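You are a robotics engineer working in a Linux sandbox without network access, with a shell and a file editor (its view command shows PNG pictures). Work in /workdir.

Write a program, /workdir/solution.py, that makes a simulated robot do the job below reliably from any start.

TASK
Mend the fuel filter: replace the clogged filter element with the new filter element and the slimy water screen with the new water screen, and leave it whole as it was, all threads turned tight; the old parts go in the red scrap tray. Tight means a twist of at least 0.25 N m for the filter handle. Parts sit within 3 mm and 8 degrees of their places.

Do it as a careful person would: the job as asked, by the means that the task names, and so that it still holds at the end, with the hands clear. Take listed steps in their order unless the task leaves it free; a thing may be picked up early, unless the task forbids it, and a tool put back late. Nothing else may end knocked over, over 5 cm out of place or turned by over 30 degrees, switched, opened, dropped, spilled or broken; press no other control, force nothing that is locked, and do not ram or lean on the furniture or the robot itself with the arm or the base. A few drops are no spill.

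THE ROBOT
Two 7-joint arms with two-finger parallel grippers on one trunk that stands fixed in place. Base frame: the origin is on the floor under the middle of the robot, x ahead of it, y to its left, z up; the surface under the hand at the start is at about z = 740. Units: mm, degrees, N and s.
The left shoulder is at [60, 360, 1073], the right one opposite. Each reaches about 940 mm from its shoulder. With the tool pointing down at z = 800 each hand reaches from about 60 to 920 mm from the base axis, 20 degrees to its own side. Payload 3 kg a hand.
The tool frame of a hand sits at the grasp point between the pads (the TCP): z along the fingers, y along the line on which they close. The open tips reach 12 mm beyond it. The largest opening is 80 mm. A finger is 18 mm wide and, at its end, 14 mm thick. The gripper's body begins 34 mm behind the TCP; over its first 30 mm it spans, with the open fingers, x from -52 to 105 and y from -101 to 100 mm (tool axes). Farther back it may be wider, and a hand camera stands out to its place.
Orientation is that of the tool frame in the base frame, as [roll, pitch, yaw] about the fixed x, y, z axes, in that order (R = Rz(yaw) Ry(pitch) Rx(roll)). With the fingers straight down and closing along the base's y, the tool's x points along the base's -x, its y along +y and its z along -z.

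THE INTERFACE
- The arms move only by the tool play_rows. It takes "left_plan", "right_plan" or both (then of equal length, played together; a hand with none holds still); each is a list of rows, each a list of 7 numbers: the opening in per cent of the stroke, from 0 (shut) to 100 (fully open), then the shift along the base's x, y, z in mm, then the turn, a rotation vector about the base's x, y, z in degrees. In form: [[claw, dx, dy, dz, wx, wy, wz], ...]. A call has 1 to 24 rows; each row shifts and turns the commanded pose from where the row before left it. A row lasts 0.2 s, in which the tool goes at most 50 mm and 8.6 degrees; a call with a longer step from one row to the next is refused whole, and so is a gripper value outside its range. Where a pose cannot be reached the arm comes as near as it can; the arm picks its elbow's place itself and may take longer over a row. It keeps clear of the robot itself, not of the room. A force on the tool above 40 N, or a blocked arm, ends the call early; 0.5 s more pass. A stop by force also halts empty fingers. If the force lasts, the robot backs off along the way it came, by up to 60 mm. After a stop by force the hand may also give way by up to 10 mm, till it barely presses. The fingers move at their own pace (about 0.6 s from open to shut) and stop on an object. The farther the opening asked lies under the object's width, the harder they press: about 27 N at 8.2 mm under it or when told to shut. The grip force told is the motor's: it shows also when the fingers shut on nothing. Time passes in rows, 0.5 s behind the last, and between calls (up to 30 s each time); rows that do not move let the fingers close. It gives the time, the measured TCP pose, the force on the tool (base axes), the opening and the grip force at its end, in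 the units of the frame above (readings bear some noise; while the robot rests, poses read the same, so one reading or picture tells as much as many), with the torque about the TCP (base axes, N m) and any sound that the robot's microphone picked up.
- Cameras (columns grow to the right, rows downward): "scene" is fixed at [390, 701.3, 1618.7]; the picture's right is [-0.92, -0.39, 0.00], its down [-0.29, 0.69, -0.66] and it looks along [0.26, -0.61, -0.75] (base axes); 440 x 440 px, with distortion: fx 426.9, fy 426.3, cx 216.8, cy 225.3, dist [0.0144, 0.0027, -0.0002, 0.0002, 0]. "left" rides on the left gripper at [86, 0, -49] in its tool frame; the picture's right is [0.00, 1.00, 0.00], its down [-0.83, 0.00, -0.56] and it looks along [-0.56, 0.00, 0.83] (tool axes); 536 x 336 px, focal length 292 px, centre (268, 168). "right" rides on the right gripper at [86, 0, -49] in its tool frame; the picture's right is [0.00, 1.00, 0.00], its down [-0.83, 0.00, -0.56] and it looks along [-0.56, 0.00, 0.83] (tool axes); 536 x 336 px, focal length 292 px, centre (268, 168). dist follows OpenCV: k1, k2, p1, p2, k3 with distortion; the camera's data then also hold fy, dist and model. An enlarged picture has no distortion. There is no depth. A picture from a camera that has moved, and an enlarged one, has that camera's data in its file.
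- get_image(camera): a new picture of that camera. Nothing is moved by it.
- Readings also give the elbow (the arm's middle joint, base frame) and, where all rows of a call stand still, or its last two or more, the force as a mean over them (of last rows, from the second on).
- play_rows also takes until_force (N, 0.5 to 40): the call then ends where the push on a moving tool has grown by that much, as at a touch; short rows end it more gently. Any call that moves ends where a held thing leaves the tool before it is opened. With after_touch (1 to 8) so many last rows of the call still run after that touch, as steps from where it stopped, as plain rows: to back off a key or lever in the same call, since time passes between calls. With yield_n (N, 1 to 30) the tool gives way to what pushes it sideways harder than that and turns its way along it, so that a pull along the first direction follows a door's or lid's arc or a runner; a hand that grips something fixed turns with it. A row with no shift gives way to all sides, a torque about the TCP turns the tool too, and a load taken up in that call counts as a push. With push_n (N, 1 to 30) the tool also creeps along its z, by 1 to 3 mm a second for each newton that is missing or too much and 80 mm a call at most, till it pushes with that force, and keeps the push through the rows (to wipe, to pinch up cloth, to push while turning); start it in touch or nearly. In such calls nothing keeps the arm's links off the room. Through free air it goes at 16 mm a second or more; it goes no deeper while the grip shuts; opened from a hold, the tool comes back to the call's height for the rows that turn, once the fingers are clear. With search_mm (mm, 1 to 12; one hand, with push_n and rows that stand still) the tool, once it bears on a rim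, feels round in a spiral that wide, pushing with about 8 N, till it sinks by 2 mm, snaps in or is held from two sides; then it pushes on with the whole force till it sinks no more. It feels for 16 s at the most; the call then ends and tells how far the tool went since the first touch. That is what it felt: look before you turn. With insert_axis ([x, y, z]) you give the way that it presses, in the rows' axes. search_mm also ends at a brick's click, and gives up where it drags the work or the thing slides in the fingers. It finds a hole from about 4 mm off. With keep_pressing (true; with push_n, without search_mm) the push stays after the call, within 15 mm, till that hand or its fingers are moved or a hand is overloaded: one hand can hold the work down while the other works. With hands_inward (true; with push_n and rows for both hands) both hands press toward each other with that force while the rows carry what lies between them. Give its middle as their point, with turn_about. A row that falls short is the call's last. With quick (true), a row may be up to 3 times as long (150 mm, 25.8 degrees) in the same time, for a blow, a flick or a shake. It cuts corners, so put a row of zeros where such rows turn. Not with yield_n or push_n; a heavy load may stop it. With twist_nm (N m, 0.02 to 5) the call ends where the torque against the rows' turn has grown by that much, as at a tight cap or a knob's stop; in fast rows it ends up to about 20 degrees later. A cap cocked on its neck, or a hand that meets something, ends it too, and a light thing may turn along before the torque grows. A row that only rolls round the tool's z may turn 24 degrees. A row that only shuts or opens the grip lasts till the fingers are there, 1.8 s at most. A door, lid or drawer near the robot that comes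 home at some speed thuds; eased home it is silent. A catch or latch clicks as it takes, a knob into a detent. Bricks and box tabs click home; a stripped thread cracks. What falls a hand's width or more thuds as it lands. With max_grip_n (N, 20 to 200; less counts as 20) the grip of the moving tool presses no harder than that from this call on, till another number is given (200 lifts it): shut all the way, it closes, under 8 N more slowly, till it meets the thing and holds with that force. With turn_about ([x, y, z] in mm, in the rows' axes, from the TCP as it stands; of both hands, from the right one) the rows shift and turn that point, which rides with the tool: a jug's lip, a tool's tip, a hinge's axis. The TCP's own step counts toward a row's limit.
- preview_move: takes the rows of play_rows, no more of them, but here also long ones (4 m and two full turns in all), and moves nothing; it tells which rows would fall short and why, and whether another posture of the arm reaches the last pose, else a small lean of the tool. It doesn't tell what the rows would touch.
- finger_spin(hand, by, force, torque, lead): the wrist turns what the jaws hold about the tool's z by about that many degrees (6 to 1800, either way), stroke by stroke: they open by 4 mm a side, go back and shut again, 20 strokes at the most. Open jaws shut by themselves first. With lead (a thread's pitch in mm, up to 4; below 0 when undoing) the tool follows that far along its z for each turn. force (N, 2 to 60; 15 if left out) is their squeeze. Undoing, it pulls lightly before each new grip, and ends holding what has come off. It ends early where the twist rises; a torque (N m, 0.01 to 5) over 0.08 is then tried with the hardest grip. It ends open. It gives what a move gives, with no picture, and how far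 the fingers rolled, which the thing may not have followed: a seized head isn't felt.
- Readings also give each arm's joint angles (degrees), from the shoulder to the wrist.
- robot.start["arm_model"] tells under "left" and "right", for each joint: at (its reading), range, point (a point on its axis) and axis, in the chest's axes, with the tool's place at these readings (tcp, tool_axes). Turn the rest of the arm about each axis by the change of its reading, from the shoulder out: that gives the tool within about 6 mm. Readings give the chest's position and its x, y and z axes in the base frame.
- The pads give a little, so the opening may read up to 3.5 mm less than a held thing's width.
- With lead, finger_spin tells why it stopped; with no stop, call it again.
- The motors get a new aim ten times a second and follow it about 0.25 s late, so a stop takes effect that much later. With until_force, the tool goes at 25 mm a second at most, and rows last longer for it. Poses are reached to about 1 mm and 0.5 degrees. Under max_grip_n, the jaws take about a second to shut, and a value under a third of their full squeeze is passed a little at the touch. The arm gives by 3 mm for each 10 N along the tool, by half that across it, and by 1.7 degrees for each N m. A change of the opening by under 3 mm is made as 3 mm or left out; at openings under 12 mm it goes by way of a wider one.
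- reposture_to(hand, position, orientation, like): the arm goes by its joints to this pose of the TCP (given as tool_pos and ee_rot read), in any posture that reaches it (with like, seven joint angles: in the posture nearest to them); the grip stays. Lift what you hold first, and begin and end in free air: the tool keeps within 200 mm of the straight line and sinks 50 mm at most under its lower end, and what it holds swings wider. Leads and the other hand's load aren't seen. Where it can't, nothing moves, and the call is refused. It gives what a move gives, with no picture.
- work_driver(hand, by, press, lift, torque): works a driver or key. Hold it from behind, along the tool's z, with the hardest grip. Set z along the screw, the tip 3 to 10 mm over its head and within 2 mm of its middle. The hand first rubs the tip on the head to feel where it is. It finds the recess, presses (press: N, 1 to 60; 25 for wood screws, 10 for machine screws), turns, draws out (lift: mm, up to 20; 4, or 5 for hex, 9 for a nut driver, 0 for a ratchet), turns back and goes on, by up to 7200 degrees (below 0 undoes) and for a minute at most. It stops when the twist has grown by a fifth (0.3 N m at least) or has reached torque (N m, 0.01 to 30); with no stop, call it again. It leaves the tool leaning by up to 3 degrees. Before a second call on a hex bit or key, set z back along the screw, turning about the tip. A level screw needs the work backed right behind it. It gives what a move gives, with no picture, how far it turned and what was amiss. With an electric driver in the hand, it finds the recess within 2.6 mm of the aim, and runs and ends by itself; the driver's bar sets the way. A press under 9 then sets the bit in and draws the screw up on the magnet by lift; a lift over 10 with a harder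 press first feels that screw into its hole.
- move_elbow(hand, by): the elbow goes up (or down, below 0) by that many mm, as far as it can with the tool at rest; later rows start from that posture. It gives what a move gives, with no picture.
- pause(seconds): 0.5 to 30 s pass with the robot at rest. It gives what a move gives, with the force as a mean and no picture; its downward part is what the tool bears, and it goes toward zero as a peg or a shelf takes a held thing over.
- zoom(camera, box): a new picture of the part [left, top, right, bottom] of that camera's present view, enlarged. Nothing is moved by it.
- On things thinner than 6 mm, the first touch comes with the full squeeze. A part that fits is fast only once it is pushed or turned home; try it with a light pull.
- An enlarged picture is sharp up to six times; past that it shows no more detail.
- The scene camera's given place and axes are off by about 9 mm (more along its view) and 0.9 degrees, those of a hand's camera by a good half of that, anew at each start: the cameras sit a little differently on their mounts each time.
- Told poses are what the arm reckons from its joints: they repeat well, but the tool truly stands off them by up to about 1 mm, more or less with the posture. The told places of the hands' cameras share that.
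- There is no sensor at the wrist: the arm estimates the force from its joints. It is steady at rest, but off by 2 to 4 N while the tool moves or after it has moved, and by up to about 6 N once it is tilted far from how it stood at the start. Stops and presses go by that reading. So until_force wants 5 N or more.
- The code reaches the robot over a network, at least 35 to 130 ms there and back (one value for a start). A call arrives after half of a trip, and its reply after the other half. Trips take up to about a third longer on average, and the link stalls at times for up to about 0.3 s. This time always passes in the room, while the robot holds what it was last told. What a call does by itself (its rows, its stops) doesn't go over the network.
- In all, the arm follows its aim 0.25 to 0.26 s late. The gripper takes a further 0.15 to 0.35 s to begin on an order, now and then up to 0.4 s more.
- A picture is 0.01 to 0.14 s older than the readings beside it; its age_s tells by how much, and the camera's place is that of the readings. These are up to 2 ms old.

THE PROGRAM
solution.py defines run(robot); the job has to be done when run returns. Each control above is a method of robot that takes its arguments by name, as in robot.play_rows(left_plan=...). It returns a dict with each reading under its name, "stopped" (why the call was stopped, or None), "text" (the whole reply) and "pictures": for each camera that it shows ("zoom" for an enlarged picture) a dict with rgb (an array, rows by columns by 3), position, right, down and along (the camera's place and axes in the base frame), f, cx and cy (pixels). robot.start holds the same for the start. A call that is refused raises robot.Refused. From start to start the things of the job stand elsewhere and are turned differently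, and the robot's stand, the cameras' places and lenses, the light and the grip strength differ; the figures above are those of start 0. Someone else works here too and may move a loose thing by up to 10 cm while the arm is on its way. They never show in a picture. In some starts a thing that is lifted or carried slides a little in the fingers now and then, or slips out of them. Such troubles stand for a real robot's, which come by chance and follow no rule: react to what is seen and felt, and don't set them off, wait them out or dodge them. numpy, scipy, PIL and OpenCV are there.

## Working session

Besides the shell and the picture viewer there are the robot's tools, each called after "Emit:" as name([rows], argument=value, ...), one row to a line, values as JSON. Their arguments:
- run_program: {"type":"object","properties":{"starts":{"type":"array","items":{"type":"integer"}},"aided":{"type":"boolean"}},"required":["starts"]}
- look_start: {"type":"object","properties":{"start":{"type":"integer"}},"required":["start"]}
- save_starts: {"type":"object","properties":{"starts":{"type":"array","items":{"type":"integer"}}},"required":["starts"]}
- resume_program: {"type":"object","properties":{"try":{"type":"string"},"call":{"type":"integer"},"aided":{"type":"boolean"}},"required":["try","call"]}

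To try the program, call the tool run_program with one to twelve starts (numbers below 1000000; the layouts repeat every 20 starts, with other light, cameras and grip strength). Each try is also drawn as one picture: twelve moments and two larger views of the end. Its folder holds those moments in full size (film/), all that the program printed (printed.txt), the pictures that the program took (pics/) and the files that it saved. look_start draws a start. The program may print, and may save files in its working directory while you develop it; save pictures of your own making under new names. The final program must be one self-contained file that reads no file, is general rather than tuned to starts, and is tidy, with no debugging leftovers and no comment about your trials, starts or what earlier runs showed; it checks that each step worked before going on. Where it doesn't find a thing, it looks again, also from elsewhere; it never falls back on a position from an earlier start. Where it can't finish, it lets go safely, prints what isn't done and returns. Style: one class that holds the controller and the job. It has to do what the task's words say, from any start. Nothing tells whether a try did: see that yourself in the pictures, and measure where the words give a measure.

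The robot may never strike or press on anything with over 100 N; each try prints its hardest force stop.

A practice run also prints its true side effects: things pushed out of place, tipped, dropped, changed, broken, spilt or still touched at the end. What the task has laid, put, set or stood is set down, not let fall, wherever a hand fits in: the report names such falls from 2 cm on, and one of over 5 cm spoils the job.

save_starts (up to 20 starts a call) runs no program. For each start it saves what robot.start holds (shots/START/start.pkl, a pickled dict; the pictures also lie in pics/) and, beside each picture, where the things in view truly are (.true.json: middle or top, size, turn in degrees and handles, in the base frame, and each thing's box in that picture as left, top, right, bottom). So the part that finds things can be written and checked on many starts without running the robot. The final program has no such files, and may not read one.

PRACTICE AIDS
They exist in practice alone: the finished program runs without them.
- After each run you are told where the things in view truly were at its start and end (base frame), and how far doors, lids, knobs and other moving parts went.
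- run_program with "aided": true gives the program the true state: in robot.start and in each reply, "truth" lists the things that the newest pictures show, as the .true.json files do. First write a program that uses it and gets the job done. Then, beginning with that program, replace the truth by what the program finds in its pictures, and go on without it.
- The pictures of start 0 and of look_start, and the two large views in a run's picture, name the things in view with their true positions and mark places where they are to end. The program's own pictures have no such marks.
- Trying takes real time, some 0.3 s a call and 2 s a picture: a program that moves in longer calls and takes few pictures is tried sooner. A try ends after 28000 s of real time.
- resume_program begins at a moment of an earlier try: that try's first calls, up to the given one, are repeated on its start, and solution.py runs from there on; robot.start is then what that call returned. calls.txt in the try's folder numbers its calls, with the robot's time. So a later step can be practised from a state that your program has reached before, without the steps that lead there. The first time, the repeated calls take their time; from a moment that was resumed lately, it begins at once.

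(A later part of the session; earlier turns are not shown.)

Emit:
run_program(starts=[52,53,54,55,56,57,58,59,60,63,65,67], aided=true)

```text
start 52: the program ran to its end; ended at 845 s after 527 calls; force stops 0; side effects: none; picture: runs/021_start52/film.png
truly, at the start (base frame, mm): new water screen middle [534.0, -139.0, 752.0], turned 157.0 degrees; new filter element middle [605.0, -265.0, 768.0], turned -144.0 degrees; spring plate middle [640.0, 10.0, 871.0], turned -90.0 degrees; filter cover middle [640.0, 10.0, 841.0], turned -90.0 degrees; filter handle middle [640.0, 10.0, 915.0], turned -90.0 degrees; clogged filter element middle [640.0, 10.0, 834.0], turned -90.0 degrees; slimy water screen middle [640.0, 10.0, 794.0], turned -90.0 degrees; red scrap tray top [585.0, 297.0, 744.0], turned -112.0 degrees; scrap tray middle [585.0, 297.0, 757.0], turned -112.0 degrees
truly, at the end (base frame, mm): new water screen middle [640.0, 11.0, 794.0], turned 116.0 degrees; new filter element middle [640.0, 11.0, 834.0], turned -146.0 degrees; spring plate middle [640.0, 10.0, 871.0], turned -89.0 degrees; filter cover middle [640.0, 10.0, 841.0], turned -90.0 degrees; filter handle middle [640.0, 10.0, 915.0], turned 54.0 degrees; clogged filter element middle [564.0, 245.0, 772.0], turned -91.0 degrees; slimy water screen middle [597.0, 322.0, 756.0], turned -116.0 degrees; red scrap tray top [585.0, 297.0, 744.0], turned -112.0 degrees; scrap tray middle [585.0, 297.0, 757.0], turned -112.0 degrees
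Mishap: the new filter element is not in the fingers.
The filter is mended, and the old parts are scrapped.

start 53: the program ran to its end; ended at 821 s after 483 calls; force stops 0; side effects: none; picture: runs/021_start53/film.png
truly, at the start (base frame, mm): new water screen middle [776.0, -3.0, 752.0], turned -88.0 degrees; new filter element middle [611.0, -111.0, 768.0], turned -166.0 degrees; spring plate middle [640.0, 60.0, 871.0], turned -90.0 degrees; filter cover middle [640.0, 60.0, 841.0], turned -90.0 degrees; filter handle middle [640.0, 60.0, 915.0], turned -90.0 degrees; clogged filter element middle [640.0, 60.0, 834.0], turned -90.0 degrees; slimy water screen middle [640.0, 60.0, 794.0], turned -90.0 degrees; red scrap tray top [630.0, 326.0, 744.0], turned -128.0 degrees; scrap tray middle [630.0, 326.0, 757.0], turned -128.0 degrees
truly, at the end (base frame, mm): new water screen middle [641.0, 61.0, 794.0], turned -88.0 degrees; new filter element middle [640.0, 60.0, 834.0], turned -165.0 degrees; spring plate middle [640.0, 61.0, 871.0], turned -90.0 degrees; filter cover middle [639.0, 61.0, 841.0], turned -90.0 degrees; filter handle middle [640.0, 60.0, 915.0], turned 62.0 degrees; clogged filter element middle [594.0, 283.0, 772.0], turned -90.0 degrees; slimy water screen middle [643.0, 348.0, 756.0], turned -109.0 degrees; red scrap tray top [630.0, 326.0, 744.0], turned -128.0 degrees
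Mishap: the new filter element is not where it was expected.
The filter is mended, and the old parts are scrapped.

start 54: the program ran to its end; ended at 1011 s after 575 calls; force stops 2, the hardest at 77 N; side effects: none; picture: runs/021_start54/film.png
truly, at the start (base frame, mm): new water screen middle [757.0, -93.0, 752.0], turned -127.0 degrees; new filter element middle [564.0, -37.0, 768.0], turned -22.0 degrees; spring plate middle [790.0, 60.0, 871.0], turned -90.0 degrees; filter cover middle [790.0, 60.0, 841.0], turned -90.0 degrees; filter handle middle [790.0, 60.0, 915.0], turned -90.0 degrees; clogged filter element middle [790.0, 60.0, 834.0], turned -90.0 degrees; slimy water screen middle [790.0, 60.0, 794.0], turned -90.0 degrees; red scrap tray top [719.0, 343.0, 744.0], turned -67.0 degrees; scrap tray middle [719.0, 343.0, 757.0], turned -67.0 degrees
truly, at the end (base frame, mm): new water screen middle [790.0, 60.0, 794.0], turned -131.0 degrees; new filter element middle [790.0, 60.0, 834.0], turned -23.0 degrees; spring plate middle [789.0, 60.0, 871.0], turned -96.0 degrees; filter cover middle [791.0, 61.0, 841.0], turned -86.0 degrees; filter handle middle [790.0, 60.0, 915.0], turned -118.0 degrees; clogged filter element middle [741.0, 296.0, 772.0], turned -90.0 degrees; slimy water screen middle [712.0, 371.0, 756.0], turned -113.0 degrees; red scrap tray top [719.0, 343.0, 744.0], turned -67.0 degrees
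Mishap: the handle does not turn.
Mishap: the handle does not turn.
Mishap: the filter handle has moved.
Mishap: the filter cover is not in the fingers.
Mishap: the new filter element is not in the fingers.
Mishap: the spring plate does not go down the post.
Mishap: the filter cover does not go down the post.
The filter is mended, and the old parts are scrapped.

start 55: the program ran to its end; ended at 745 s after 441 calls; force stops 0; side effects: none; picture: runs/021_start55/film.png
truly, at the start (base frame, mm): new water screen middle [637.0, -260.0, 752.0], turned -110.0 degrees; new filter element middle [677.0, -96.0, 768.0], turned -168.0 degrees; spring plate middle [640.0, 10.0, 871.0], turned -90.0 degrees; filter cover middle [640.0, 10.0, 841.0], turned -90.0 degrees; filter handle middle [640.0, 10.0, 915.0], turned -90.0 degrees; clogged filter element middle [640.0, 10.0, 834.0], turned -90.0 degrees; slimy water screen middle [640.0, 10.0, 794.0], turned -90.0 degrees; red scrap tray top [652.0, 291.0, 744.0], turned -77.0 degrees; scrap tray middle [652.0, 291.0, 757.0], turned -77.0 degrees
truly, at the end (base frame, mm): new water screen middle [640.0, 11.0, 794.0], turned -108.0 degrees; new filter element middle [641.0, 10.0, 834.0], turned -173.0 degrees; spring plate middle [641.0, 10.0, 871.0], turned -92.0 degrees; filter cover middle [640.0, 10.0, 841.0], turned -90.0 degrees; filter handle middle [640.0, 10.0, 915.0], turned 57.0 degrees; clogged filter element middle [664.0, 239.0, 772.0], turned -90.0 degrees; slimy water screen middle [648.0, 318.0, 756.0], turned -86.0 degrees; red scrap tray top [652.0, 291.0, 744.0], turned -77.0 degrees
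The filter is mended, and the old parts are scrapped.

start 56: the program ran to its end; ended at 867 s after 511 calls; force stops 0; side effects: none; picture: runs/021_start56/film.png
truly, at the start (base frame, mm): new water screen middle [757.0, -38.0, 752.0], turned 73.0 degrees; new filter element middle [622.0, -158.0, 768.0], turned 24.0 degrees; spring plate middle [640.0, 10.0, 871.0], turned -90.0 degrees; filter cover middle [640.0, 10.0, 841.0], turned -90.0 degrees; filter handle middle [640.0, 10.0, 915.0], turned -90.0 degrees; clogged filter element middle [640.0, 10.0, 834.0], turned -90.0 degrees; slimy water screen middle [640.0, 10.0, 794.0], turned -90.0 degrees; red scrap tray top [539.0, 265.0, 744.0], turned -71.0 degrees; scrap tray middle [539.0, 265.0, 757.0], turned -71.0 degrees
truly, at the end (base frame, mm): new water screen middle [640.0, 10.0, 794.0], turned 49.0 degrees; new filter element middle [641.0, 10.0, 834.0], turned 23.0 degrees; spring plate middle [640.0, 10.0, 871.0], turned -90.0 degrees; filter cover middle [641.0, 10.0, 841.0], turned -83.0 degrees; filter handle middle [640.0, 10.0, 915.0], turned 60.0 degrees; clogged filter element middle [556.0, 214.0, 772.0], turned -87.0 degrees; slimy water screen middle [529.0, 292.0, 756.0], turned -100.0 degrees; red scrap tray top [539.0, 265.0, 744.0], turned -71.0 degrees; scrap tray middle [539.0, 265.0, 757.0], turned -71.0 degrees
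Mishap: the filter cover is not in the fingers.
Mishap: the clogged filter element is not in the fingers.
Mishap: the new water screen does not go down the post.
The filter is mended, and the old parts are scrapped.

start 57: the program ran to its end; ended at 180 s after 74 calls; force stops 0; side effects: none; picture: runs/021_start57/film.png
truly, at the start (base frame, mm): new water screen middle [818.0, -210.0, 752.0], turned 150.0 degrees; new filter element middle [745.0, -343.0, 768.0], turned 26.0 degrees; spring plate middle [790.0, -40.0, 871.0], turned -90.0 degrees; filter cover middle [790.0, -40.0, 841.0], turned -90.0 degrees; filter handle middle [790.0, -40.0, 915.0], turned -90.0 degrees; clogged filter element middle [790.0, -40.0, 834.0], turned -90.0 degrees; slimy water screen middle [790.0, -40.0, 794.0], turned -90.0 degrees; red scrap tray top [802.0, 210.0, 744.0], turned -53.0 degrees
truly, at the end (base frame, mm): new water screen middle [818.0, -210.0, 752.0], turned 150.0 degrees; new filter element middle [745.0, -343.0, 768.0], turned 26.0 degrees; spring plate middle [790.0, -40.0, 871.0], turned -90.0 degrees; filter cover middle [790.0, -40.0, 841.0], turned -90.0 degrees; filter handle middle [790.0, -40.0, 915.0], turned -90.0 degrees; clogged filter element middle [790.0, -40.0, 834.0], turned -90.0 degrees; slimy water screen middle [790.0, -40.0, 794.0], turned -90.0 degrees; red scrap tray top [802.0, 210.0, 744.0], turned -53.0 degrees
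Mishap: neither hand can turn the handle.
Mishap: neither hand can turn the handle.
Mishap: neither hand can turn the handle.
Mishap: neither hand can turn the handle.
Mishap: neither hand can turn the handle.
Mishap: neither hand can turn the handle.
Not done: take the clogged filter element to the scrap tray; take the slimy water screen to the scrap tray; take the new water screen to the post; take the new filter element to the post; tighten the handle.

start 58: the program ran to its end; ended at 767 s after 463 calls; force stops 0; side effects: none; picture: runs/021_start58/film.png
truly, at the start (base frame, mm): new water screen middle [457.0, -106.0, 752.0], turned -69.0 degrees; new filter element middle [731.0, -326.0, 768.0], turned -154.0 degrees; spring plate middle [640.0, 10.0, 871.0], turned -90.0 degrees; filter cover middle [640.0, 10.0, 841.0], turned -90.0 degrees; filter handle middle [640.0, 10.0, 915.0], turned -90.0 degrees; clogged filter element middle [640.0, 10.0, 834.0], turned -90.0 degrees; slimy water screen middle [640.0, 10.0, 794.0], turned -90.0 degrees; red scrap tray top [692.0, 254.0, 744.0], turned -95.0 degrees; scrap tray middle [692.0, 254.0, 757.0], turned -95.0 degrees; leaflet middle [905.0, 189.0, 873.0], turned -91.0 degrees
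truly, at the end (base frame, mm): new water screen middle [639.0, 10.0, 794.0], turned -72.0 degrees; new filter element middle [640.0, 10.0, 834.0], turned -158.0 degrees; spring plate middle [641.0, 10.0, 871.0], turned -89.0 degrees; filter cover middle [639.0, 10.0, 841.0], turned -90.0 degrees; filter handle middle [640.0, 10.0, 915.0], turned 50.0 degrees; clogged filter element middle [686.0, 198.0, 772.0], turned -90.0 degrees; slimy water screen middle [698.0, 281.0, 756.0], turned -101.0 degrees; red scrap tray top [692.0, 254.0, 744.0], turned -95.0 degrees
Mishap: the right hand did not get through: None.
Mishap: the handle is tight but not seen to be down.
The filter is mended, and the old parts are scrapped.

start 59: the program ran to its end; ended at 822 s after 475 calls; force stops 1, the hardest at 57 N; side effects: none; picture: runs/021_start59/film.png
truly, at the start (base frame, mm): new water screen middle [620.0, -154.0, 752.0], turned -92.0 degrees; new filter element middle [838.0, -131.0, 768.0], turned 69.0 degrees; spring plate middle [690.0, -40.0, 871.0], turned -90.0 degrees; filter cover middle [690.0, -40.0, 841.0], turned -90.0 degrees; filter handle middle [690.0, -40.0, 915.0], turned -90.0 degrees; clogged filter element middle [690.0, -40.0, 834.0], turned -90.0 degrees; slimy water screen middle [690.0, -40.0, 794.0], turned -90.0 degrees; red scrap tray top [541.0, 187.0, 744.0], turned -81.0 degrees; scrap tray middle [541.0, 187.0, 757.0], turned -81.0 degrees; leaflet middle [913.0, 264.0, 873.0], turned -74.0 degrees
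truly, at the end (base frame, mm): new water screen middle [690.0, -39.0, 794.0], turned -92.0 degrees; new filter element middle [691.0, -40.0, 834.0], turned 69.0 degrees; spring plate middle [689.0, -40.0, 871.0], turned -90.0 degrees; filter cover middle [689.0, -40.0, 841.0], turned -90.0 degrees; filter handle middle [690.0, -40.0, 915.0], turned -105.0 degrees; clogged filter element middle [549.0, 135.0, 772.0], turned -90.0 degrees; slimy water screen middle [538.0, 217.0, 756.0], turned -86.0 degrees; red scrap tray top [541.0, 187.0, 744.0], turned -81.0 degrees; scrap tray middle [541.0, 187.0, 757.0], turned -81.0 degrees
Mishap: the handle does not turn.
Mishap: the filter handle has moved.
Mishap: the right hand did not get through: None.
The filter is mended, and the old parts are scrapped.

start 60: the program ran to its end; ended at 812 s after 474 calls; force stops 0; side effects: none; picture: runs/021_start60/film.png
truly, at the start (base frame, mm): new water screen middle [546.0, -2.0, 752.0], turned 167.0 degrees; new filter element middle [927.0, -231.0, 768.0], turned 175.0 degrees; spring plate middle [740.0, 10.0, 871.0], turned -90.0 degrees; filter cover middle [740.0, 10.0, 841.0], turned -90.0 degrees; filter handle middle [740.0, 10.0, 915.0], turned -90.0 degrees; clogged filter element middle [740.0, 10.0, 834.0], turned -90.0 degrees; slimy water screen middle [740.0, 10.0, 794.0], turned -90.0 degrees; red scrap tray top [646.0, 285.0, 744.0], turned -57.0 degrees; scrap tray middle [646.0, 285.0, 757.0], turned -57.0 degrees
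truly, at the end (base frame, mm): new water screen middle [741.0, 10.0, 794.0], turned 164.0 degrees; new filter element middle [739.0, 10.0, 834.0], turned -178.0 degrees; spring plate middle [739.0, 10.0, 871.0], turned -90.0 degrees; filter cover middle [740.0, 9.0, 841.0], turned -90.0 degrees; filter handle middle [740.0, 10.0, 915.0], turned 62.0 degrees; clogged filter element middle [677.0, 237.0, 772.0], turned -88.0 degrees; slimy water screen middle [633.0, 306.0, 756.0], turned -79.0 degrees; red scrap tray top [646.0, 285.0, 744.0], turned -57.0 degrees
Mishap: the left hand did not get through: None.
The filter is mended, and the old parts are scrapped.

start 63: the program ran to its end; ended at 794 s after 466 calls; force stops 0; side effects: none; picture: runs/021_start63/film.png
truly, at the start (base frame, mm): new water screen middle [681.0, 193.0, 752.0], turned 93.0 degrees; new filter element middle [519.0, 27.0, 768.0], turned -53.0 degrees; spring plate middle [640.0, 60.0, 871.0], turned -90.0 degrees; filter cover middle [640.0, 60.0, 841.0], turned -90.0 degrees; filter handle middle [640.0, 60.0, 915.0], turned -90.0 degrees; clogged filter element middle [640.0, 60.0, 834.0], turned -90.0 degrees; slimy water screen middle [640.0, 60.0, 794.0], turned -90.0 degrees; red scrap tray top [513.0, 292.0, 744.0], turned -77.0 degrees; scrap tray middle [513.0, 292.0, 757.0], turned -77.0 degrees
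truly, at the end (base frame, mm): new water screen middle [640.0, 61.0, 794.0], turned 94.0 degrees; new filter element middle [639.0, 60.0, 834.0], turned -42.0 degrees; spring plate middle [640.0, 60.0, 871.0], turned -89.0 degrees; filter cover middle [640.0, 60.0, 841.0], turned -90.0 degrees; filter handle middle [640.0, 60.0, 915.0], turned 62.0 degrees; clogged filter element middle [500.0, 345.0, 772.0], turned -89.0 degrees; slimy water screen middle [520.0, 268.0, 756.0], turned -86.0 degrees; red scrap tray top [513.0, 292.0, 744.0], turned -77.0 degrees; scrap tray middle [513.0, 292.0, 757.0], turned -77.0 degrees
Mishap: the tray is not where it was.
The filter is mended, and the old parts are scrapped.

start 65: the program ran to its end; ended at 766 s after 482 calls; force stops 0; side effects: none; picture: runs/021_start65/film.png
truly, at the start (base frame, mm): new water screen middle [702.0, -311.0, 752.0], turned -159.0 degrees; new filter element middle [659.0, -102.0, 768.0], turned 130.0 degrees; spring plate middle [640.0, 10.0, 871.0], turned -90.0 degrees; filter cover middle [640.0, 10.0, 841.0], turned -90.0 degrees; filter handle middle [640.0, 10.0, 915.0], turned -90.0 degrees; clogged filter element middle [640.0, 10.0, 834.0], turned -90.0 degrees; slimy water screen middle [640.0, 10.0, 794.0], turned -90.0 degrees; red scrap tray top [592.0, 292.0, 744.0], turned -77.0 degrees; scrap tray middle [592.0, 292.0, 757.0], turned -77.0 degrees
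truly, at the end (base frame, mm): new water screen middle [641.0, 10.0, 794.0], turned -154.0 degrees; new filter element middle [640.0, 11.0, 834.0], turned 122.0 degrees; spring plate middle [641.0, 11.0, 871.0], turned -91.0 degrees; filter cover middle [640.0, 10.0, 841.0], turned -90.0 degrees; filter handle middle [640.0, 10.0, 915.0], turned 59.0 degrees; clogged filter element middle [604.0, 241.0, 772.0], turned -86.0 degrees; slimy water screen middle [584.0, 323.0, 756.0], turned -65.0 degrees; red scrap tray top [592.0, 292.0, 744.0], turned -77.0 degrees; scrap tray middle [592.0, 292.0, 757.0], turned -77.0 degrees
Mishap: the slimy water screen is not in the fingers.
Mishap: the handle is tight but not seen to be down.
The filter is mended, and the old parts are scrapped.

start 67: the program ran to its end; ended at 1260 s after 711 calls; force stops 1, the hardest at 49 N; side effects: none; picture: runs/021_start67/film.png
truly, at the start (base frame, mm): new water screen middle [652.0, -261.0, 752.0], turned -8.0 degrees; new filter element middle [557.0, -209.0, 768.0], turned 67.0 degrees; spring plate middle [640.0, -90.0, 871.0], turned -90.0 degrees; filter cover middle [640.0, -90.0, 841.0], turned -90.0 degrees; filter handle middle [640.0, -90.0, 915.0], turned -90.0 degrees; clogged filter element middle [640.0, -90.0, 834.0], turned -90.0 degrees; slimy water screen middle [640.0, -90.0, 794.0], turned -90.0 degrees; red scrap tray top [597.0, 114.0, 744.0], turned -62.0 degrees; scrap tray middle [597.0, 114.0, 757.0], turned -62.0 degrees
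truly, at the end (base frame, mm): new water screen middle [640.0, -89.0, 794.0], turned 8.0 degrees; new filter element middle [640.0, -90.0, 834.0], turned 126.0 degrees; spring plate middle [639.0, -90.0, 871.0], turned -89.0 degrees; filter cover middle [640.0, -90.0, 841.0], turned -114.0 degrees; filter handle middle [640.0, -90.0, 915.0], turned 63.0 degrees; clogged filter element middle [569.0, 162.0, 772.0], turned -89.0 degrees; slimy water screen middle [604.0, 89.0, 756.0], turned -50.0 degrees; red scrap tray top [597.0, 114.0, 744.0], turned -62.0 degrees
Mishap: the handle does not turn.
Mishap: the filter handle has moved.
Mishap: the filter cover is not in the fingers.
Mishap: the new filter element is not in the fingers.
Mishap: the new filter element is not in the fingers.
The filter is mended, and the old parts are scrapped.
```

```bash
cd /workdir && cp -r src dev/src_v3 && cat runs/021_start54/log.txt | cut -c1-260 | head -120
```

```text
  rec v12 filter handle n=8 s=0.82 at [790.2  60.7 914.1] err [ 0.2  0.7 -0.9  0.1]
filter [790.   60.7 740.3] err [-0.   0.7  0.3  0. ] scores [ 44.  10.   9.   9.  75. 173. 199.  76.  92.  82.] {'left': array([-3.4, -1.9, -4.1,  0.4,  0.8, -0.5]), 'right': array([ 0.1,  4.2,  6.7,  0.7, -0.3, -0. ])}
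  rec v15 leaflet n=2 s=1.03 at [1026.7  336.3  873.7] err [-0.3  2.3  0.9  0. ]
  rec v18 scrap tray n=1 s=1.22 at [718.  345.9 757.5] err [-1.   2.9  0. ]
  rec v20 new water screen n=2 s=0.90 at [754.3 -92.  751.9] err [-2.7  1.  -0.1  0. ]
  rec v22 new filter element n=2 s=1.21 at [562.9 -34.3 767.9] err [-1.1  2.7 -0.1  0. ]
[52] t=127 plan filter handle -> None cpu=0.1 ('left', 0, 91, [43.0, -40.0, -26.0, 140.0, -17.0, 78.0, -64.0], [])
  rec v23 filter handle n=1 s=1.01 at [789.6  60.7 913.4] err [-0.4  0.7 -1.6  0.1]
  post shift [-0.3  0.8]
   [62] t=143 left z=[789.8, 59.1, 920.9] F=[0.3, -3.4, 0.1] Tz=0.03 w=21.7 {'until_force': 8} stopped in row 3 (left hand): the force on the tool changed by as much 
   [70] t=156 left z=[789.9, 58.3, 921.6] F=[1.8, 1.7, -1.9] Tz=0.23 w=21.7 {'until_force': 8} stopped in row 2 (left hand): the force on the tool changed by as much 
   [78] t=168 left z=[790.1, 59.1, 921.8] F=[3.6, -2.3, -0.4] Tz=0.27 w=21.7 {'until_force': 8} stopped in row 3 (left hand): the force on the tool changed by as much 
   [86] t=180 left z=[790.0, 59.2, 922.7] F=[4.4, -3.2, -1.4] Tz=0.31 w=21.7 {'until_force': 8} stopped in row 3 (left hand): the force on the tool changed by as much 
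   [94] t=193 left z=[789.9, 58.4, 922.5] F=[0.6, -0.8, -1.5] Tz=0.46 w=21.7 {'until_force': 8} stopped in row 3 (left hand): the force on the tool changed by as much 
   [102] t=205 left z=[789.6, 58.9, 924.1] F=[5.0, -2.7, -1.8] Tz=0.27 w=21.7 {'until_force': 8} stopped in row 4 (left hand): the force on the tool changed by as much 
   [110] t=217 left z=[789.9, 59.1, 924.6] F=[3.9, -1.9, -0.8] Tz=0.27 w=21.7 {'until_force': 8} stopped in row 4 (left hand): the force on the tool changed by as much 
   [115] t=228 left z=[789.8, 58.8, 925.1] F=[1.5, -2.0, -1.0] Tz=0.32 w=21.7 {'until_force': 8} stopped in row 4 (left hand): the force on the tool changed by as much 
   [127] t=249 left z=[800.6, 48.9, 928.4] F=[1.6, -5.0, 0.8] Tz=0.26 w=39.8 {} stopped in row 7 (left hand): the force on the tool passed its limit a 
MISHAP RuntimeError: the handle does not turn [127]
[136] t=263 plan filter handle -> None cpu=0.2 ('left', 0, 91, [43.0, -40.0, -26.0, 140.0, -17.0, 78.0, -64.0], [])
  rec v26 filter handle n=1 s=0.93 at [789.5  60.3 919.4] err [-0.5  0.3 -1.6  0.1]
  post shift [-0.4  0.2]
   [142] t=274 left z=[795.3, 50.8, 928.6] F=[0.6, -4.3, 1.6] Tz=0.31 w=38.5 {} stopped in row 7 (left hand): the force on the tool passed its limit a 
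MISHAP RuntimeError: the handle does not turn [142]
[151] t=287 plan filter handle -> None cpu=0.1 ('left', 0, 94, [43.0, -40.0, -27.0, 140.0, -17.0, 78.0, -61.0], [])
  rec v29 filter handle n=1 s=0.94 at [789.8  60.5 919.4] err [-0.2 -0.5 -1.6  0.1]
MISHAP RuntimeError: the filter handle has moved [153]
[160] t=302 plan filter handle -> None cpu=0.1 ('left', 0, 105, [67.0, -51.0, -42.0, 138.0, -32.0, 86.0, -34.0], [])
  rec v32 filter handle n=1 s=0.97 at [790.   60.4 919.1] err [-0.  -0.6 -1.9  0. ]
  post shift [-0.4  0.5]
   [175] t=329 left z=[550.2, 110.2, 756.9] F=[-0.3, 0.2, 0.2] Tz=0.28 w=21.7 {'until_force': 7} stopped in row 21 (left hand): the force on the tool changed by as muc 
  release filter handle [550.2 110.2 756.9] [-0.3, 0.2, 0.2]
  rec v33 filter handle n=1 s=1.10 at [550.6 110.3 754. ] err [ 0.6 -0.7 -0.   0. ]
[185] t=348 plan filter cover -> table cpu=3.9 ('left', -10, 105, [0.0, -36.0, 8.0, 141.0, 15.0, 71.0, -72.0], array([480. , 360. , 858.5]))
  rec v36 filter cover n=1 s=0.80 at [789.5  61.9 842.6] err [-0.5  1.9  1.9  0.4]
  post shift [-0.3  0.5]
  pinch filter cover 31.4 32.3 [0.5, 0.7, 0.3]
   [196] t=365 left z=[480.6, 360.8, 903.5] F=[0.0, 0.0, -1.7] Tz=0.31 w=21.7 {} stopped in row 3 (left hand): the held thing left the tool; the comman 
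MISHAP RuntimeError: the filter cover is not in the fingers [196]
  rec v39 filter cover n=1 s=1.02 at [477.7 360.2 799.3] err [-1.3  1.2  0.5  0. ]
[204] t=385 plan spring plate -> table cpu=0.9 ('left', 0, 30, [14.0, -35.0, -3.0, 140.0, -2.0, 75.0, -138.0], array([ 480., -140.,  760.]))
  rec v40 spring plate n=1 s=1.32 at [790.3  61.4 871. ] err [ 0.3  1.4 -0.   0. ]
  post shift [-0.1  0.6]
  pinch spring plate 25.0 32.5 [0.9, -0.5, 0.4]
   [217] t=407 left z=[480.0, -140.7, 760.0] F=[0.9, 0.3, 0.0] Tz=0.38 w=25.0 {'until_force': 7} stopped in row 20 (left hand): the force on the tool changed by as muc 
  release spring plate [ 480.  -140.7  760. ] [0.9, 0.3, 0.0]
  rec v41 spring plate n=1 s=1.22 at [ 479.8 -139.9  749. ] err [-0.2  1.1  0.   0. ]
[227] t=424 plan clogged filter element -> scrap tray cpu=2.1 ('left', 50, 15, [2.0, -29.0, -0.0, 142.0, -37.0, 22.0, -134.0], array([739.1, 296.1, 790. ]))
  rec v44 clogged filter element n=1 s=1.10 at [789.7  60.6 831.9] err [-0.3  0.6 -2.1  0.4]
  post shift [-0.3 -0.3]
  pinch clogged filter element 55.2 33.1 [-1.4, -0.2, -0.5]
  rec v46 scrap tray n=2 s=0.78 at [718.8 346.2 757.5] err [-0.2  3.2  0.5  0. ]
  tray same True held err [-0.8 -0.8  1.2  0.2]
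   [242] t=447 left z=[739.7, 295.8, 790.3] F=[-0.7, -0.8, -0.6] Tz=0.2 w=55.2 {'until_force': 7} stopped in row 21 (left hand): the force on the tool changed by as muc 
  release clogged filter element [739.7 295.8 790.3] [-0.7, -0.8, -0.6]
  rec v47 clogged filter element n=1 s=0.89 at [740.5 296.7 772. ] err [-0.5  0.7 -0.   0. ]
[252] t=463 plan slimy water screen -> scrap tray cpu=1.1 ('left', 25, 0, [10.0, -21.0, -12.0, 131.0, -83.0, 1.0, -101.0], array([707.5, 370.7, 765. ]))
  rec v50 slimy water screen n=1 s=1.11 at [789.6  60.9 793.3] err [-0.4  0.9 -0.7  0.2]
  post shift [0.2 0.2]
  pinch slimy water screen 52.7 32.4 [-1.6, -2.3, -0.3]
  rec v52 scrap tray n=2 s=0.51 at [717.6 345.8 757.6] err [-1.4  2.8  0.6  0. ]
  tray same True held err [ 0.9  0.6  0.2 -3.7]
   [268] t=488 left z=[711.8, 370.9, 766.5] F=[-1.1, -0.4, -0.7] Tz=0.43 w=52.6 {'until_force': 7} stopped in row 21 (left hand): the force on the tool changed by as muc 
  release slimy water screen [711.8 370.9 766.5] [-1.1, -0.4, -0.7]
  rec v53 slimy water screen n=1 s=1.09 at [712.  373.4 756. ] err [ 0.   2.4 -0.   0. ]
[278] t=503 plan new water screen -> post cpu=0.7 ('right', 50, 62, [-2.0, -33.0, 15.0, 140.0, 61.0, 52.0, 100.0], array([790. ,  60.7, 803.3]))
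  rec v56 new water screen n=1 s=1.28 at [755.8 -92.6 751.9] err [-1.2  0.4 -0.1  0. ]
  pinch new water screen 52.6 31.7 [0.7, 1.1, 0.2]
  post shift [-0.4  0.8] held err [-0.   0.6 -0.8  0.4]
   [297] t=538 right z=[790.2, 60.2, 803.4] F=[-3.3, -1.3, 1.6] Tz=0.16 w=52.6 {'until_force': 7} stopped in row 15 (right hand): the force on the tool changed by as mu 
  release new water screen [790.2  60.2 803.4] [-3.3, -1.3, 1.6]
  rec v58 new water screen n=1 s=1.21 at [789.5  60.1 793.8] err [-0.5  0.1 -0.2  0.3]
[307] t=552 plan new filter element -> post cpu=0.5 ('left', 50, -67, [-10.0, -35.0, 20.0, 139.0, 64.0, 60.0, 95.0], array([790. ,  60.7, 852.3]))
  rec v61 new filter element n=1 s=1.21 at [564.2 -35.5 767.9] err [ 0.2  1.5 -0.1  0. ]
  pinch new filter element 55.1 32.6 [-0.5, 1.1, 1.4]
   [318] t=565 left z=[569.3, -32.3, 834.4] F=[0.1, -0.6, -1.1] Tz=0.46 w=44.6 {} stopped in row 1 (left hand): the held thing left the tool; the comman 
MISHAP RuntimeError: the new filter element is not in the fingers [318]
  rec v65 new filter element n=2 s=1.28 at [563.7 -35.1 767.9] err [-0.3  1.9 -0.1  0. ]
[327] t=585 plan new filter element -> post cpu=0.6 ('left', 50, -71, [-7.0, -35.0, 17.0, 139.0, 63.0, 62.0, 94.0], array([790. ,  60.7, 852.3]))
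  rec v66 new filter element n=1 s=1.25 at [564.7 -36.  767.9] err [ 0.7  1.  -0.1  0. ]
  pinch new filter element 55.0 32.6 [-0.4, 1.5, 0.5]
  post shift [ 0.4 -0.1] held err [-0.1 -0.2 -0.8  0.3]
   [346] t=615 left z=[790.7, 60.5, 851.6] F=[-0.8, 0.3, 1.2] Tz=0.42 w=55.0 {'until_force': 7} stopped in row 3 (left hand): the force on the tool changed by as much 
  release new filter element [790.7  60.5 851.6] [-0.8, 0.3, 1.2]
  rec v68 new filter element n=1 s=1.07 at [791.   62.2 834.1] err [-0.   1.2  0.1  0.5]
[356] t=630 plan spring plate -> post cpu=0.6 ('left', 0, 30, [25.0, -36.0, -13.0, 140.0, -8.0, 76.0, -133.0], array([790. ,  60.7, 882.3]))
  rec v71 spring plate n=1 s=1.26 at [ 479.7 -140.   749. ] err [-0.3  1.  -0.   0. ]
  pinch spring plate 25.0 32.9 [0.4, -1.0, 0.0]
  post shift [0. 0.] held err [ 0.3  0.   5.3 -0.8]
   [372] t=654 left z=[790.6, 60.7, 887.9] F=[-0.3, -1.2, 0.7] Tz=0.37 w=24.5 {'until_force': 7} stopped in row 4 (left hand): the force on the tool changed by as much 
   [373] t=660 left z=[789.1, 60.2, 887.9] F=[1.4, -1.3, 0.2] Tz=0.21 w=24.5 {'push_n': 10, 'search_mm': 7, 'insert_axis': [0, 0, -1]} stopped in row 3 (left hand): it sank and bears again, or is held from 
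MISHAP RuntimeError: the spring plate does not go down the post [374]
   [378] t=670 left z=[530.0, -30.2, 765.6] F=[0.3, -1.3, -0.8] Tz=0.39 w=24.5 {'until_force': 7} stopped in row 17 (left hand): the force on the tool changed by as muc 
  release spring plate [530.  -30.2 765.6] [0.3, -1.3, -0.8]
  rec v73 spring plate n=1 s=1.26 at [529.6 -29.2 749. ] err [-0.4  0.8  0.   0. ]
[388] t=685 plan spring plate -> post cpu=0.7 ('left', 0, 30, [20.0, -36.0, -9.0, 140.0, -5.0, 75.0, -135.0], array([790. ,  60.7, 882.3]))
  rec v76 spring plate n=1 s=1.24 at [529.6 -29.1 749. ] err [-0.4  0.9 -0.   0. ]
  pinch spring plate 24.8 32.8 [-0.7, -0.7, 0.2]
  post shift [-0.4  0.8] held err [ 1.2 -0.1  3.7 -0.7]
   [406] t=710 left z=[789.9, 61.1, 886.7] F=[-0.1, -1.3, -1.1] Tz=0.32 w=24.5 {'until_force': 7} stopped in row 4 (left hand): the force on the tool changed by as much 
   [407] t=718 left z=[789.7, 60.2, 886.8] F=[0.6, -0.6, -1.3] Tz=0.35 w=24.5 {'push_n': 10, 'search_mm': 7, 'insert_axis': [0, 0, -1]} stopped in row 3 (left hand): it sank and bears again, or is held from 
  release spring plate [789.7  60.2 886.8] [0.6, -0.6, -1.3]
  rec v78 spring plate n=1 s=1.23 at [789.7  61.1 871.5] err [0.7 1.1 0.5 0.1]
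[417] t=746 plan filter cover -> post cpu=13.0 ('left', -10, 101, [-119.0, 48.0, 141.0, 140.0, -21.0, 74.0, -44.0], array([790. ,  60.7, 900.8]))
  rec v81 filter cover n=1 s=1.03 at [479.4 360.2 799.3] err [0.4 1.2 0.5 0. ]
  pinch filter cover 31.2 30.8 [0.7, -0.8, -0.3]
  post shift [-0.4 -0.2] held err [-1.   3.2  6.3  0.2]
   [434] t=776 left z=[789.7, 61.1, 906.3] F=[0.4, 0.5, 0.0] Tz=0.41 w=31.1 {'until_force': 7} stopped in row 12 (left hand): the force on the tool changed by as muc 
   [435] t=782 left z=[788.8, 62.2, 906.2] F=[2.1, 0.0, -1.8] Tz=0.31 w=31.1 {'push_n': 10, 'search_mm': 7, 'insert_axis': [0, 0, -1]} stopped in row 3 (left hand): it sank and bears again, or is held from 
MISHAP RuntimeError: the filter cover does not go down the post [436]
   [440] t=794 left z=[469.9, -50.8, 864.4] F=[-0.7, 0.4, -0.2] Tz=0.2 w=31.1 {'until_force': 7} stopped in row 19 (left hand): the force on the tool changed by as muc 
  release filter cover [469.9 -50.8 864.4] [-0.7, 0.4, -0.2]
  rec v83 filter cover n=1 s=0.99 at [468.8 -50.5 799.3] err [-0.2  0.5  0.5  0. ]
[450] t=817 plan filter cover -> post cpu=10.4 ('left', -10, 150, [20.0, -35.0, -9.0, 142.0, -2.0, 63.0, -16.0], array([790. ,  60.7, 900.8]))
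  rec v86 filter cover n=1 s=1.06 at [469.2 -52.  799.3] err [ 0.2 -1.   0.5  0. ]
  pinch filter cover 31.2 30.7 [-0.5, 0.1, -0.4]
  post shift [-0.3  0.3] held err [-0.8  0.3  0.2 -0.6]
  release filter cover [789.8  60.6 899.9] [-1.2, 0.3, 4.3]
  rec v88 filter cover n=1 s=0.99 at [789.6  61.5 842.8] err [-1.4  0.5  2.   0.1]
[480] t=862 plan filter handle -> post cpu=0.4 ('left', 0, 90, [21.0, -36.0, -10.0, 140.0, -6.0, 75.0, -75.0], array([790. ,  60.7, 919.3]))
```

```bash
cd /workdir && cat runs/021_start57/log.txt | cut -c1-330 | head -40; for s in 59 67; do echo == $s; grep -n -B6 -A3 "does not turn" runs/021_start$s/log.txt | cut -c1-260; done
```

```text
  rec v10 filter handle n=8 s=0.71 at [790.6 -39.4 914.2] err [ 0.6  0.6 -0.8  0.2]
filter [790.8 -39.3 739.9] err [ 0.8  0.7 -0.1  0. ] scores [ 59. 186. 202.  78.  77.  71.] {'left': array([-3.2, -3.3,  4.1, -0.4, -0.4,  0. ]), 'right': array([-5.4, -3. ,  5.1, -0.2,  0.3, -0.1])}
  rec v13 leaflet n=2 s=1.04 at [1075.   247.7  873.7] err None
  rec v17 scrap tray n=2 s=1.26 at [800.7 210.3 757.5] err [-1.3  0.3  0. ]
  rec v19 new water screen n=2 s=0.96 at [ 815.7 -209.9  752. ] err [-2.3  0.1 -0.   0. ]
  rec v20 new filter element n=1 s=1.29 at [ 742.6 -342.5  768. ] err [-2.4  0.5 -0.   0. ]
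   preview: right hand would fall short: row 1 (row 1: the arm is stretched; short by 4.0 mm and 0.0 degrees; another posture of the arm reaches the last pose)
[48] t=111 plan filter handle -> None cpu=0.2 None
MISHAP RuntimeError: neither hand can turn the handle [48]
   preview: right hand would fall short: row 1 (row 1: the arm is stretched; short by 4.0 mm and 0.0 degrees; another posture of the arm reaches the last pose)
[53] t=125 plan filter handle -> None cpu=0.2 None
MISHAP RuntimeError: neither hand can turn the handle [53]
   preview: right hand would fall short: row 1 (row 1: the arm is stretched; short by 4.0 mm and 0.0 degrees; another posture of the arm reaches the last pose)
[58] t=138 plan filter handle -> None cpu=0.2 None
MISHAP RuntimeError: neither hand can turn the handle [58]
   preview: right hand would fall short: row 1 (row 1: the arm is stretched; short by 4.0 mm and 0.0 degrees; another posture of the arm reaches the last pose)
[63] t=150 plan filter handle -> None cpu=0.3 None
MISHAP RuntimeError: neither hand can turn the handle [63]
   preview: right hand would fall short: row 1 (row 1: the arm is stretched; short by 4.0 mm and 0.0 degrees; another posture of the arm reaches the last pose)
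[68] t=162 plan filter handle -> None cpu=0.2 None
MISHAP RuntimeError: neither hand can turn the handle [68]
   preview: right hand would fall short: row 1 (row 1: the arm is stretched; short by 4.0 mm and 0.0 degrees; another posture of the arm reaches the last pose)
[73] t=174 plan filter handle -> None cpu=0.2 None
MISHAP RuntimeError: neither hand can turn the handle [73]
end t 179.8 cpu 59.27373038 calls 74 pics 30
== 59
14-   [85] t=171 left z=[689.7, -40.3, 922.6] F=[4.5, -4.0, 0.0] Tz=0.07 w=21.8 {'until_force': 8} stopped in row 3 (left hand): the force on the tool changed by as much 
15-   [90] t=181 left z=[689.9, -40.6, 923.6] F=[5.8, -4.2, 2.0] Tz=0.13 w=21.8 {'until_force': 8} stopped in row 3 (left hand): the force on the tool changed by as much 
16-   [97] t=193 left z=[689.8, -40.5, 924.3] F=[4.1, -2.8, 0.1] Tz=0.15 w=21.8 {'until_force': 8} stopped in row 3 (left hand): the force on the tool changed by as much 
17-   [105] t=206 left z=[689.6, -40.7, 924.8] F=[4.5, -2.5, 0.7] Tz=-0.1 w=21.8 {'until_force': 8} stopped in row 3 (left hand): the force on the tool changed by as much 
18-   [113] t=218 left z=[689.4, -40.3, 930.4] F=[1.6, -2.7, 4.3] Tz=0.17 w=21.8 {'until_force': 8} stopped in row 3 (left hand): the force on the tool changed by as much 
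19-   [119] t=229 left z=[700.7, -49.1, 928.7] F=[2.7, -8.8, 4.1] Tz=0.07 w=39.9 {} stopped in row 8 (left hand): the force on the tool passed its limit a 
20:MISHAP RuntimeError: the handle does not turn [119]
21-[127] t=241 plan filter handle -> None cpu=0.1 ('left', 0, 91, [67.0, -52.0, -42.0, 138.0, -32.0, 86.0, -49.0], [])
22-  rec v24 filter handle n=1 s=1.08 at [689.4 -39.8 917.9] err [-0.6  0.2 -3.1  0.1]
23-MISHAP RuntimeError: the filter handle has moved [129]
== 67
19-   [82] t=164 left z=[640.4, -91.4, 921.0] F=[0.5, 0.5, 0.3] Tz=0.02 w=21.6 {'until_force': 8} stopped in row 3 (left hand): the force on the tool changed by as much 
20-   [91] t=178 left z=[640.2, -90.6, 922.5] F=[5.1, -2.4, -1.4] Tz=-0.04 w=21.6 {'until_force': 8} stopped in row 3 (left hand): the force on the tool changed by as much 
21-   [99] t=191 left z=[640.3, -91.6, 922.5] F=[1.5, 1.4, 0.7] Tz=-0.05 w=21.6 {'until_force': 8} stopped in row 3 (left hand): the force on the tool changed by as much 
22-   [108] t=204 left z=[640.3, -90.5, 924.3] F=[4.1, -1.9, -1.3] Tz=-0.13 w=21.6 {'until_force': 8} stopped in row 3 (left hand): the force on the tool changed by as much 
23-   [116] t=216 left z=[640.1, -91.4, 924.8] F=[-0.5, 0.9, 2.5] Tz=-0.05 w=21.4 {'until_force': 8} stopped in row 2 (left hand): the force on the tool changed by as much 
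24-   [134] t=243 left z=[649.5, -99.2, 929.7] F=[3.3, -5.1, -0.2] Tz=-0.15 w=40.1 {} stopped in row 8 (left hand): the force on the tool passed its limit a 
25:MISHAP RuntimeError: the handle does not turn [134]
26-  rec v33 leaflet n=2 s=0.90 at [886.9 184.4 873.7] err [-3.1  0.4  0.8  0. ]
27-  rec v33 leaflet n=2 s=0.89 at [887.  185.7 873.6] err [-3.   1.7  0.8  0. ]
28-  rec v34 leaflet n=2 s=0.44 at [916.1 284.  873.7] err [ 26.1 100.    0.9   0. ]
```

```bash
cd /workdir && sed -n 108,122p runs/021_start59/calls.txt | cut -c1-420; echo; sed -n 113,129p runs/021_start54/calls.txt | cut -c1-420; ls runs/021_start59 runs/021_start59/film | head -30
```

```text
108 210.8 s play_rows
109 211.6 s play_rows
110 212.4 s play_rows
111 214.0 s play_rows
112 217.0 s play_rows
113 218.3 s play_rows
114 219.1 s play_rows
115 221.3 s play_rows
116 223.8 s play_rows
117 224.6 s play_rows
118 226.3 s play_rows
119 229.1 s play_rows
120 230.8 s play_rows
121 231.6 s play_rows
122 235.1 s play_rows

113 223.5 s play_rows
114 226.5 s play_rows
115 227.8 s play_rows
116 229.3 s play_rows
117 231.7 s play_rows
118 232.7 s play_rows
119 234.2 s play_rows
120 237.2 s play_rows
121 238.6 s play_rows
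122 239.5 s play_rows
123 241.1 s play_rows
124 243.6 s play_rows
125 244.6 s play_rows
126 246.6 s play_rows
127 249.4 s play_rows
128 250.9 s play_rows
129 251.8 s play_rows
runs/021_start59:
calls.txt
film
film.png
log.txt
pics
printed.txt
solution.py
v001.pkl
v002.pkl
v003.pkl
v004.pkl
v005.pkl
v006.pkl
v007.pkl
v008.pkl
v009.pkl
v010.pkl
v011.pkl
v012.pkl
v013.pkl
v014.pkl
v015.pkl
v016.pkl
v017.pkl
v018.pkl
v019.pkl
v020.pkl
v021.pkl
v022.pkl
```

```bash
cd /workdir && for s in 58 59 60; do echo == $s; grep -n -B7 -A7 "did not get through" runs/021_start$s/log.txt | cut -c1-300; done; for s in 58 65; do echo == $s; grep -n -B7 -A12 "tight but not" runs/021_start$s/log.txt | cut -c1-220; done
```

```text
== 58
53-[225] t=387 plan new water screen -> post cpu=0.5 ('right', 50, 64, [7.0, -33.0, 8.0, 140.0, 57.0, 50.0, 101.0], array([641.4,   9.8, 803.1]))
54-  rec v43 new water screen n=1 s=1.28 at [ 457.9 -105.9  752. ] err [0.9 0.1 0.  0. ]
55-  pinch new water screen 53.0 26.0 [2.0, -0.8, 0.3]
56-  post shift [-0.4  0.4] held err [ 0.7  0.4  0.5 -0.7]
57-   [245] t=415 right z=[640.5, 9.9, 868.1] F=[0.0, -2.7, -0.8] Tz=0.08 w=52.7 {'until_force': 7} stopped in row 14 (right hand): the force on the tool changed by as mu 
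58-   [246] t=440 right z=[639.1, 8.9, 802.6] F=[1.3, -1.7, 13.1] Tz=0.15 w=52.7 {'push_n': 10, 'search_mm': 7, 'insert_axis': [0, 0, -1]}  
59-  release new water screen [639.1   8.9 802.6] [-0.2, -2.4, 17.6]
60:MISHAP RuntimeError: the right hand did not get through: None [249]
61-[256] t=455 plan new filter element -> post cpu=0.4 ('right', 50, 64, [-27.0, -40.0, 32.0, 138.0, 72.0, 67.0, 93.0], array([641.4,   9.8, 852.1]))
62-  rec v47 new filter element n=1 s=1.19 at [ 731.6 -326.7  768. ] err [ 0.6 -0.7  0.   0. ]
63-  pinch new filter element 54.9 26.4 [2.4, -1.1, 0.7]
64-  post shift [-0.2  0.2] held err [ 0.1 -0.1  0.3  0. ]
65-   [273] t=487 right z=[640.6, 9.9, 852.0] F=[3.0, 1.1, 1.4] Tz=0.14 w=54.9 {'until_force': 7} stopped in row 3 (right hand): the force on the tool changed by as muc 
66-  release new filter element [640.6   9.9 852. ] [3.0, 1.1, 1.4]
67-  rec v49 new filter element n=1 s=0.97 at [641.5   9.2 835.3] err [ 1.5 -0.8  1.3  0.4]
== 59
65-[264] t=464 plan new water screen -> post cpu=0.5 ('right', 50, -28, [39.0, -35.0, -30.0, 139.0, -67.0, 47.0, -107.0], array([690. , -39.5, 802.9]))
66-  rec v53 new water screen n=1 s=1.28 at [ 619.3 -154.1  751.9] err [-0.7 -0.1 -0.1  0. ]
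67-  pinch new water screen 53.1 29.1 [0.2, -1.0, 0.5]
68-  post shift [-0.1 -0.9] held err [-0.3  0.2  0.4  0.1]
69-   [281] t=491 right z=[689.0, -39.6, 864.0] F=[-1.2, -1.0, -1.4] Tz=-0.11 w=52.9 {'until_force': 7} stopped in row 16 (right hand): the force on the tool changed by as mu 
70-   [282] t=511 right z=[687.9, -38.6, 802.4] F=[4.2, -9.4, 8.1] Tz=0.19 w=52.8 {'push_n': 10, 'search_mm': 7, 'insert_axis': [0, 0, -1]}  
71-  release new water screen [687.9 -38.6 802.4] [4.2, -11.1, 12.2]
72:MISHAP RuntimeError: the right hand did not get through: None [285]
73-[292] t=527 plan new filter element -> post cpu=0.4 ('right', 50, 60, [-24.0, -39.0, 31.0, 138.0, 71.0, 61.0, 97.0], array([690. , -39.5, 851.9]))
74-  rec v57 new filter element n=1 s=1.27 at [ 837.8 -131.5  767.9] err [-0.2 -0.5 -0.1  0. ]
75-  pinch new filter element 54.8 28.9 [-0.7, -0.5, 2.0]
76-  post shift [ 0.9 -0.1] held err [-0.6 -1.3  0.6  0.2]
77-   [309] t=557 right z=[690.4, -40.3, 853.0] F=[-3.2, -1.8, 3.0] Tz=-0.01 w=54.8 {'until_force': 7} stopped in row 2 (right hand): the force on the tool changed by as muc 
78-  release new filter element [690.4 -40.3 853. ] [-3.2, -1.8, 3.0]
79-  rec v59 new filter element n=1 s=1.11 at [689.9 -40.1 834.2] err [-1.1 -0.1  0.2  0.2]
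== 60
44-   [194] t=356 left z=[677.5, 236.3, 790.4] F=[-0.1, 0.2, 1.0] Tz=0.22 w=54.9 {'until_force': 7} stopped in row 21 (left hand): the force on the tool changed by as muc 
45-  release clogged filter element [677.5 236.3 790.4] [-0.1, 0.2, 1.0]
46-  rec v37 clogged filter element n=1 s=0.90 at [675.9 236.2 772. ] err [-1.1 -0.8  0.   0. ]
47-[204] t=371 plan slimy water screen -> scrap tray cpu=0.7 ('left', 25, 0, [-6.0, -21.0, 2.0, 132.0, -74.0, -5.0, -108.0], array([632.1, 304.2, 765. ]))
48-  rec v40 slimy water screen n=1 s=1.13 at [739.9   6.9 792.4] err [-0.1 -3.1 -1.6  0.2]
49-  post shift [-0.5 -2.2]
50-  pinch slimy water screen 52.6 32.1 [0.0, 4.8, 1.3]
51:MISHAP RuntimeError: the left hand did not get through: None [216]
52-   [220] t=398 left z=[450.6, 270.4, 761.2] F=[1.1, 0.4, 0.1] Tz=0.08 w=52.9 {'until_force': 7} stopped in row 21 (left hand): the force on the tool changed by as muc 
53-  release slimy water screen [450.6 270.4 761.2] [1.1, 0.4, 0.1]
54-  rec v41 slimy water screen n=1 s=1.35 at [449.3 267.6 752. ] err [ 0.3 -2.4 -0.   0. ]
55-[230] t=413 plan slimy water screen -> scrap tray cpu=0.9 ('left', 25, -105, [16.0, -35.0, -4.0, 139.0, 23.0, 78.0, 82.0], array([632.1, 304.2, 765. ]))
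56-  rec v44 slimy water screen n=1 s=1.30 at [447.8 269.  751.9] err [-1.2 -1.  -0.1  0. ]
57-  pinch slimy water screen 53.2 32.8 [-0.8, 0.7, -0.3]
58-  rec v46 scrap tray n=2 s=0.57 at [645.  280.8 757.5] err [-1.  -4.2  0.5  0. ]
== 58
87-  release filter handle [640.1  10.7 925.3] [-0.8, 0.2, 4.6]
88-  rec v64 filter handle n=1 s=1.02 at [641.4  10.  919.2] err [ 1.4 -0.  -1.8  0.1]
89-[369] t=627 plan filter handle -> None cpu=0.3 ('right', 0, -89, [67.0, -52.0, -42.0, 138.0, -32.0, 86.0, -50.0], [])
90-  rec v67 filter handle n=1 s=1.07 at [641.    9.5 921.2] err [ 1.  -0.5  0.2  0.1]
91-  post shift [-0.5 -0.3]
92-   [428] t=727 right z=[639.9, 10.3, 918.9] F=[0.2, 2.4, -0.2] Tz=0.0 w=21.7 {'twist_nm': 0.5} stopped in row 6 (right hand): the torque grew by the amount asked; th 
93-  rec v68 filter handle n=1 s=0.37 at [641.5  10.  921.4] err [1.5 0.  6.4 0.1]
94:MISHAP RuntimeError: the handle is tight but not seen to be down [435]
95-  rec v72 filter handle n=2 s=0.88 at [639.8  10.3 915. ] err [-0.2  0.3  0.   0.4]
96-[444] t=746 plan filter handle -> None cpu=0.2 ('left', 0, -122, [33.0, -38.0, -19.0, 140.0, -12.0, 76.0, 79.0], [])
97-  rec v73 filter handle n=1 s=1.04 at [640.6   9.8 913.9] err [ 0.6 -0.2 -1.1  0.2]
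98-  post shift [-1.  -0.6]
99-   [452] t=758 left z=[639.8, 10.5, 918.2] F=[-2.7, 0.5, 0.7] Tz=0.25 w=21.7 {'twist_nm': 0.5} stopped in row 4 (left hand): the torque grew by the amount asked; the 
100-  rec v74 filter handle n=1 s=1.10 at [641.4  10.5 913.5] err [ 1.4  0.5 -1.5  0.1]
101-end t 767.2 cpu 77.914033198 calls 463 pics 76
== 65
104-  release filter handle [640.2   8.9 925.1] [-1.4, -1.7, 0.0]
105-  rec v86 filter handle n=1 s=1.05 at [640.1   9.3 918.6] err [ 0.1 -0.7 -2.4  0.1]
106-[393] t=626 plan filter handle -> None cpu=0.2 ('right', 0, -89, [67.0, -52.0, -42.0, 138.0, -32.0, 86.0, -50.0], [])
107-  rec v89 filter handle n=1 s=1.07 at [641.    9.6 923. ] err [ 1.  -0.4  2.   0. ]
108-  post shift [1.5 1.9]
109-   [449] t=723 right z=[640.0, 10.1, 920.8] F=[-0.3, -1.6, -0.6] Tz=0.04 w=21.8 {'twist_nm': 0.5} stopped in row 5 (right hand): the torque grew by the amount asked; th 
110-  rec v90 filter handle n=1 s=0.22 at [640.   9. 924.] err [ 0. -1.  9.  0.]
111:MISHAP RuntimeError: the handle is tight but not seen to be down [455]
112-  rec v94 filter handle n=2 s=1.11 at [639.2   7.5 913.8] err [-0.8 -2.5 -1.2  0.1]
113-[464] t=744 plan filter handle -> None cpu=0.2 ('left', 0, -122, [33.0, -38.0, -19.0, 140.0, -12.0, 76.0, 79.0], [])
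114-  rec v95 filter handle n=1 s=1.07 at [639.7   8.3 913. ] err [-0.3 -1.7 -2.   0.2]
115-  post shift [-0.7 -2.1]
116-   [473] t=755 left z=[639.2, 9.4, 918.2] F=[-0.3, 2.3, 0.1] Tz=0.4 w=21.8 {'twist_nm': 0.5} stopped in row 3 (left hand): the torque grew by the amount asked; the 
117-  rec v96 filter handle n=1 s=1.07 at [639.6   9.8 912.8] err [-0.4 -0.2 -2.2  0.1]
118-end t 765.5 cpu 87.510271984 calls 482 pics 98
```

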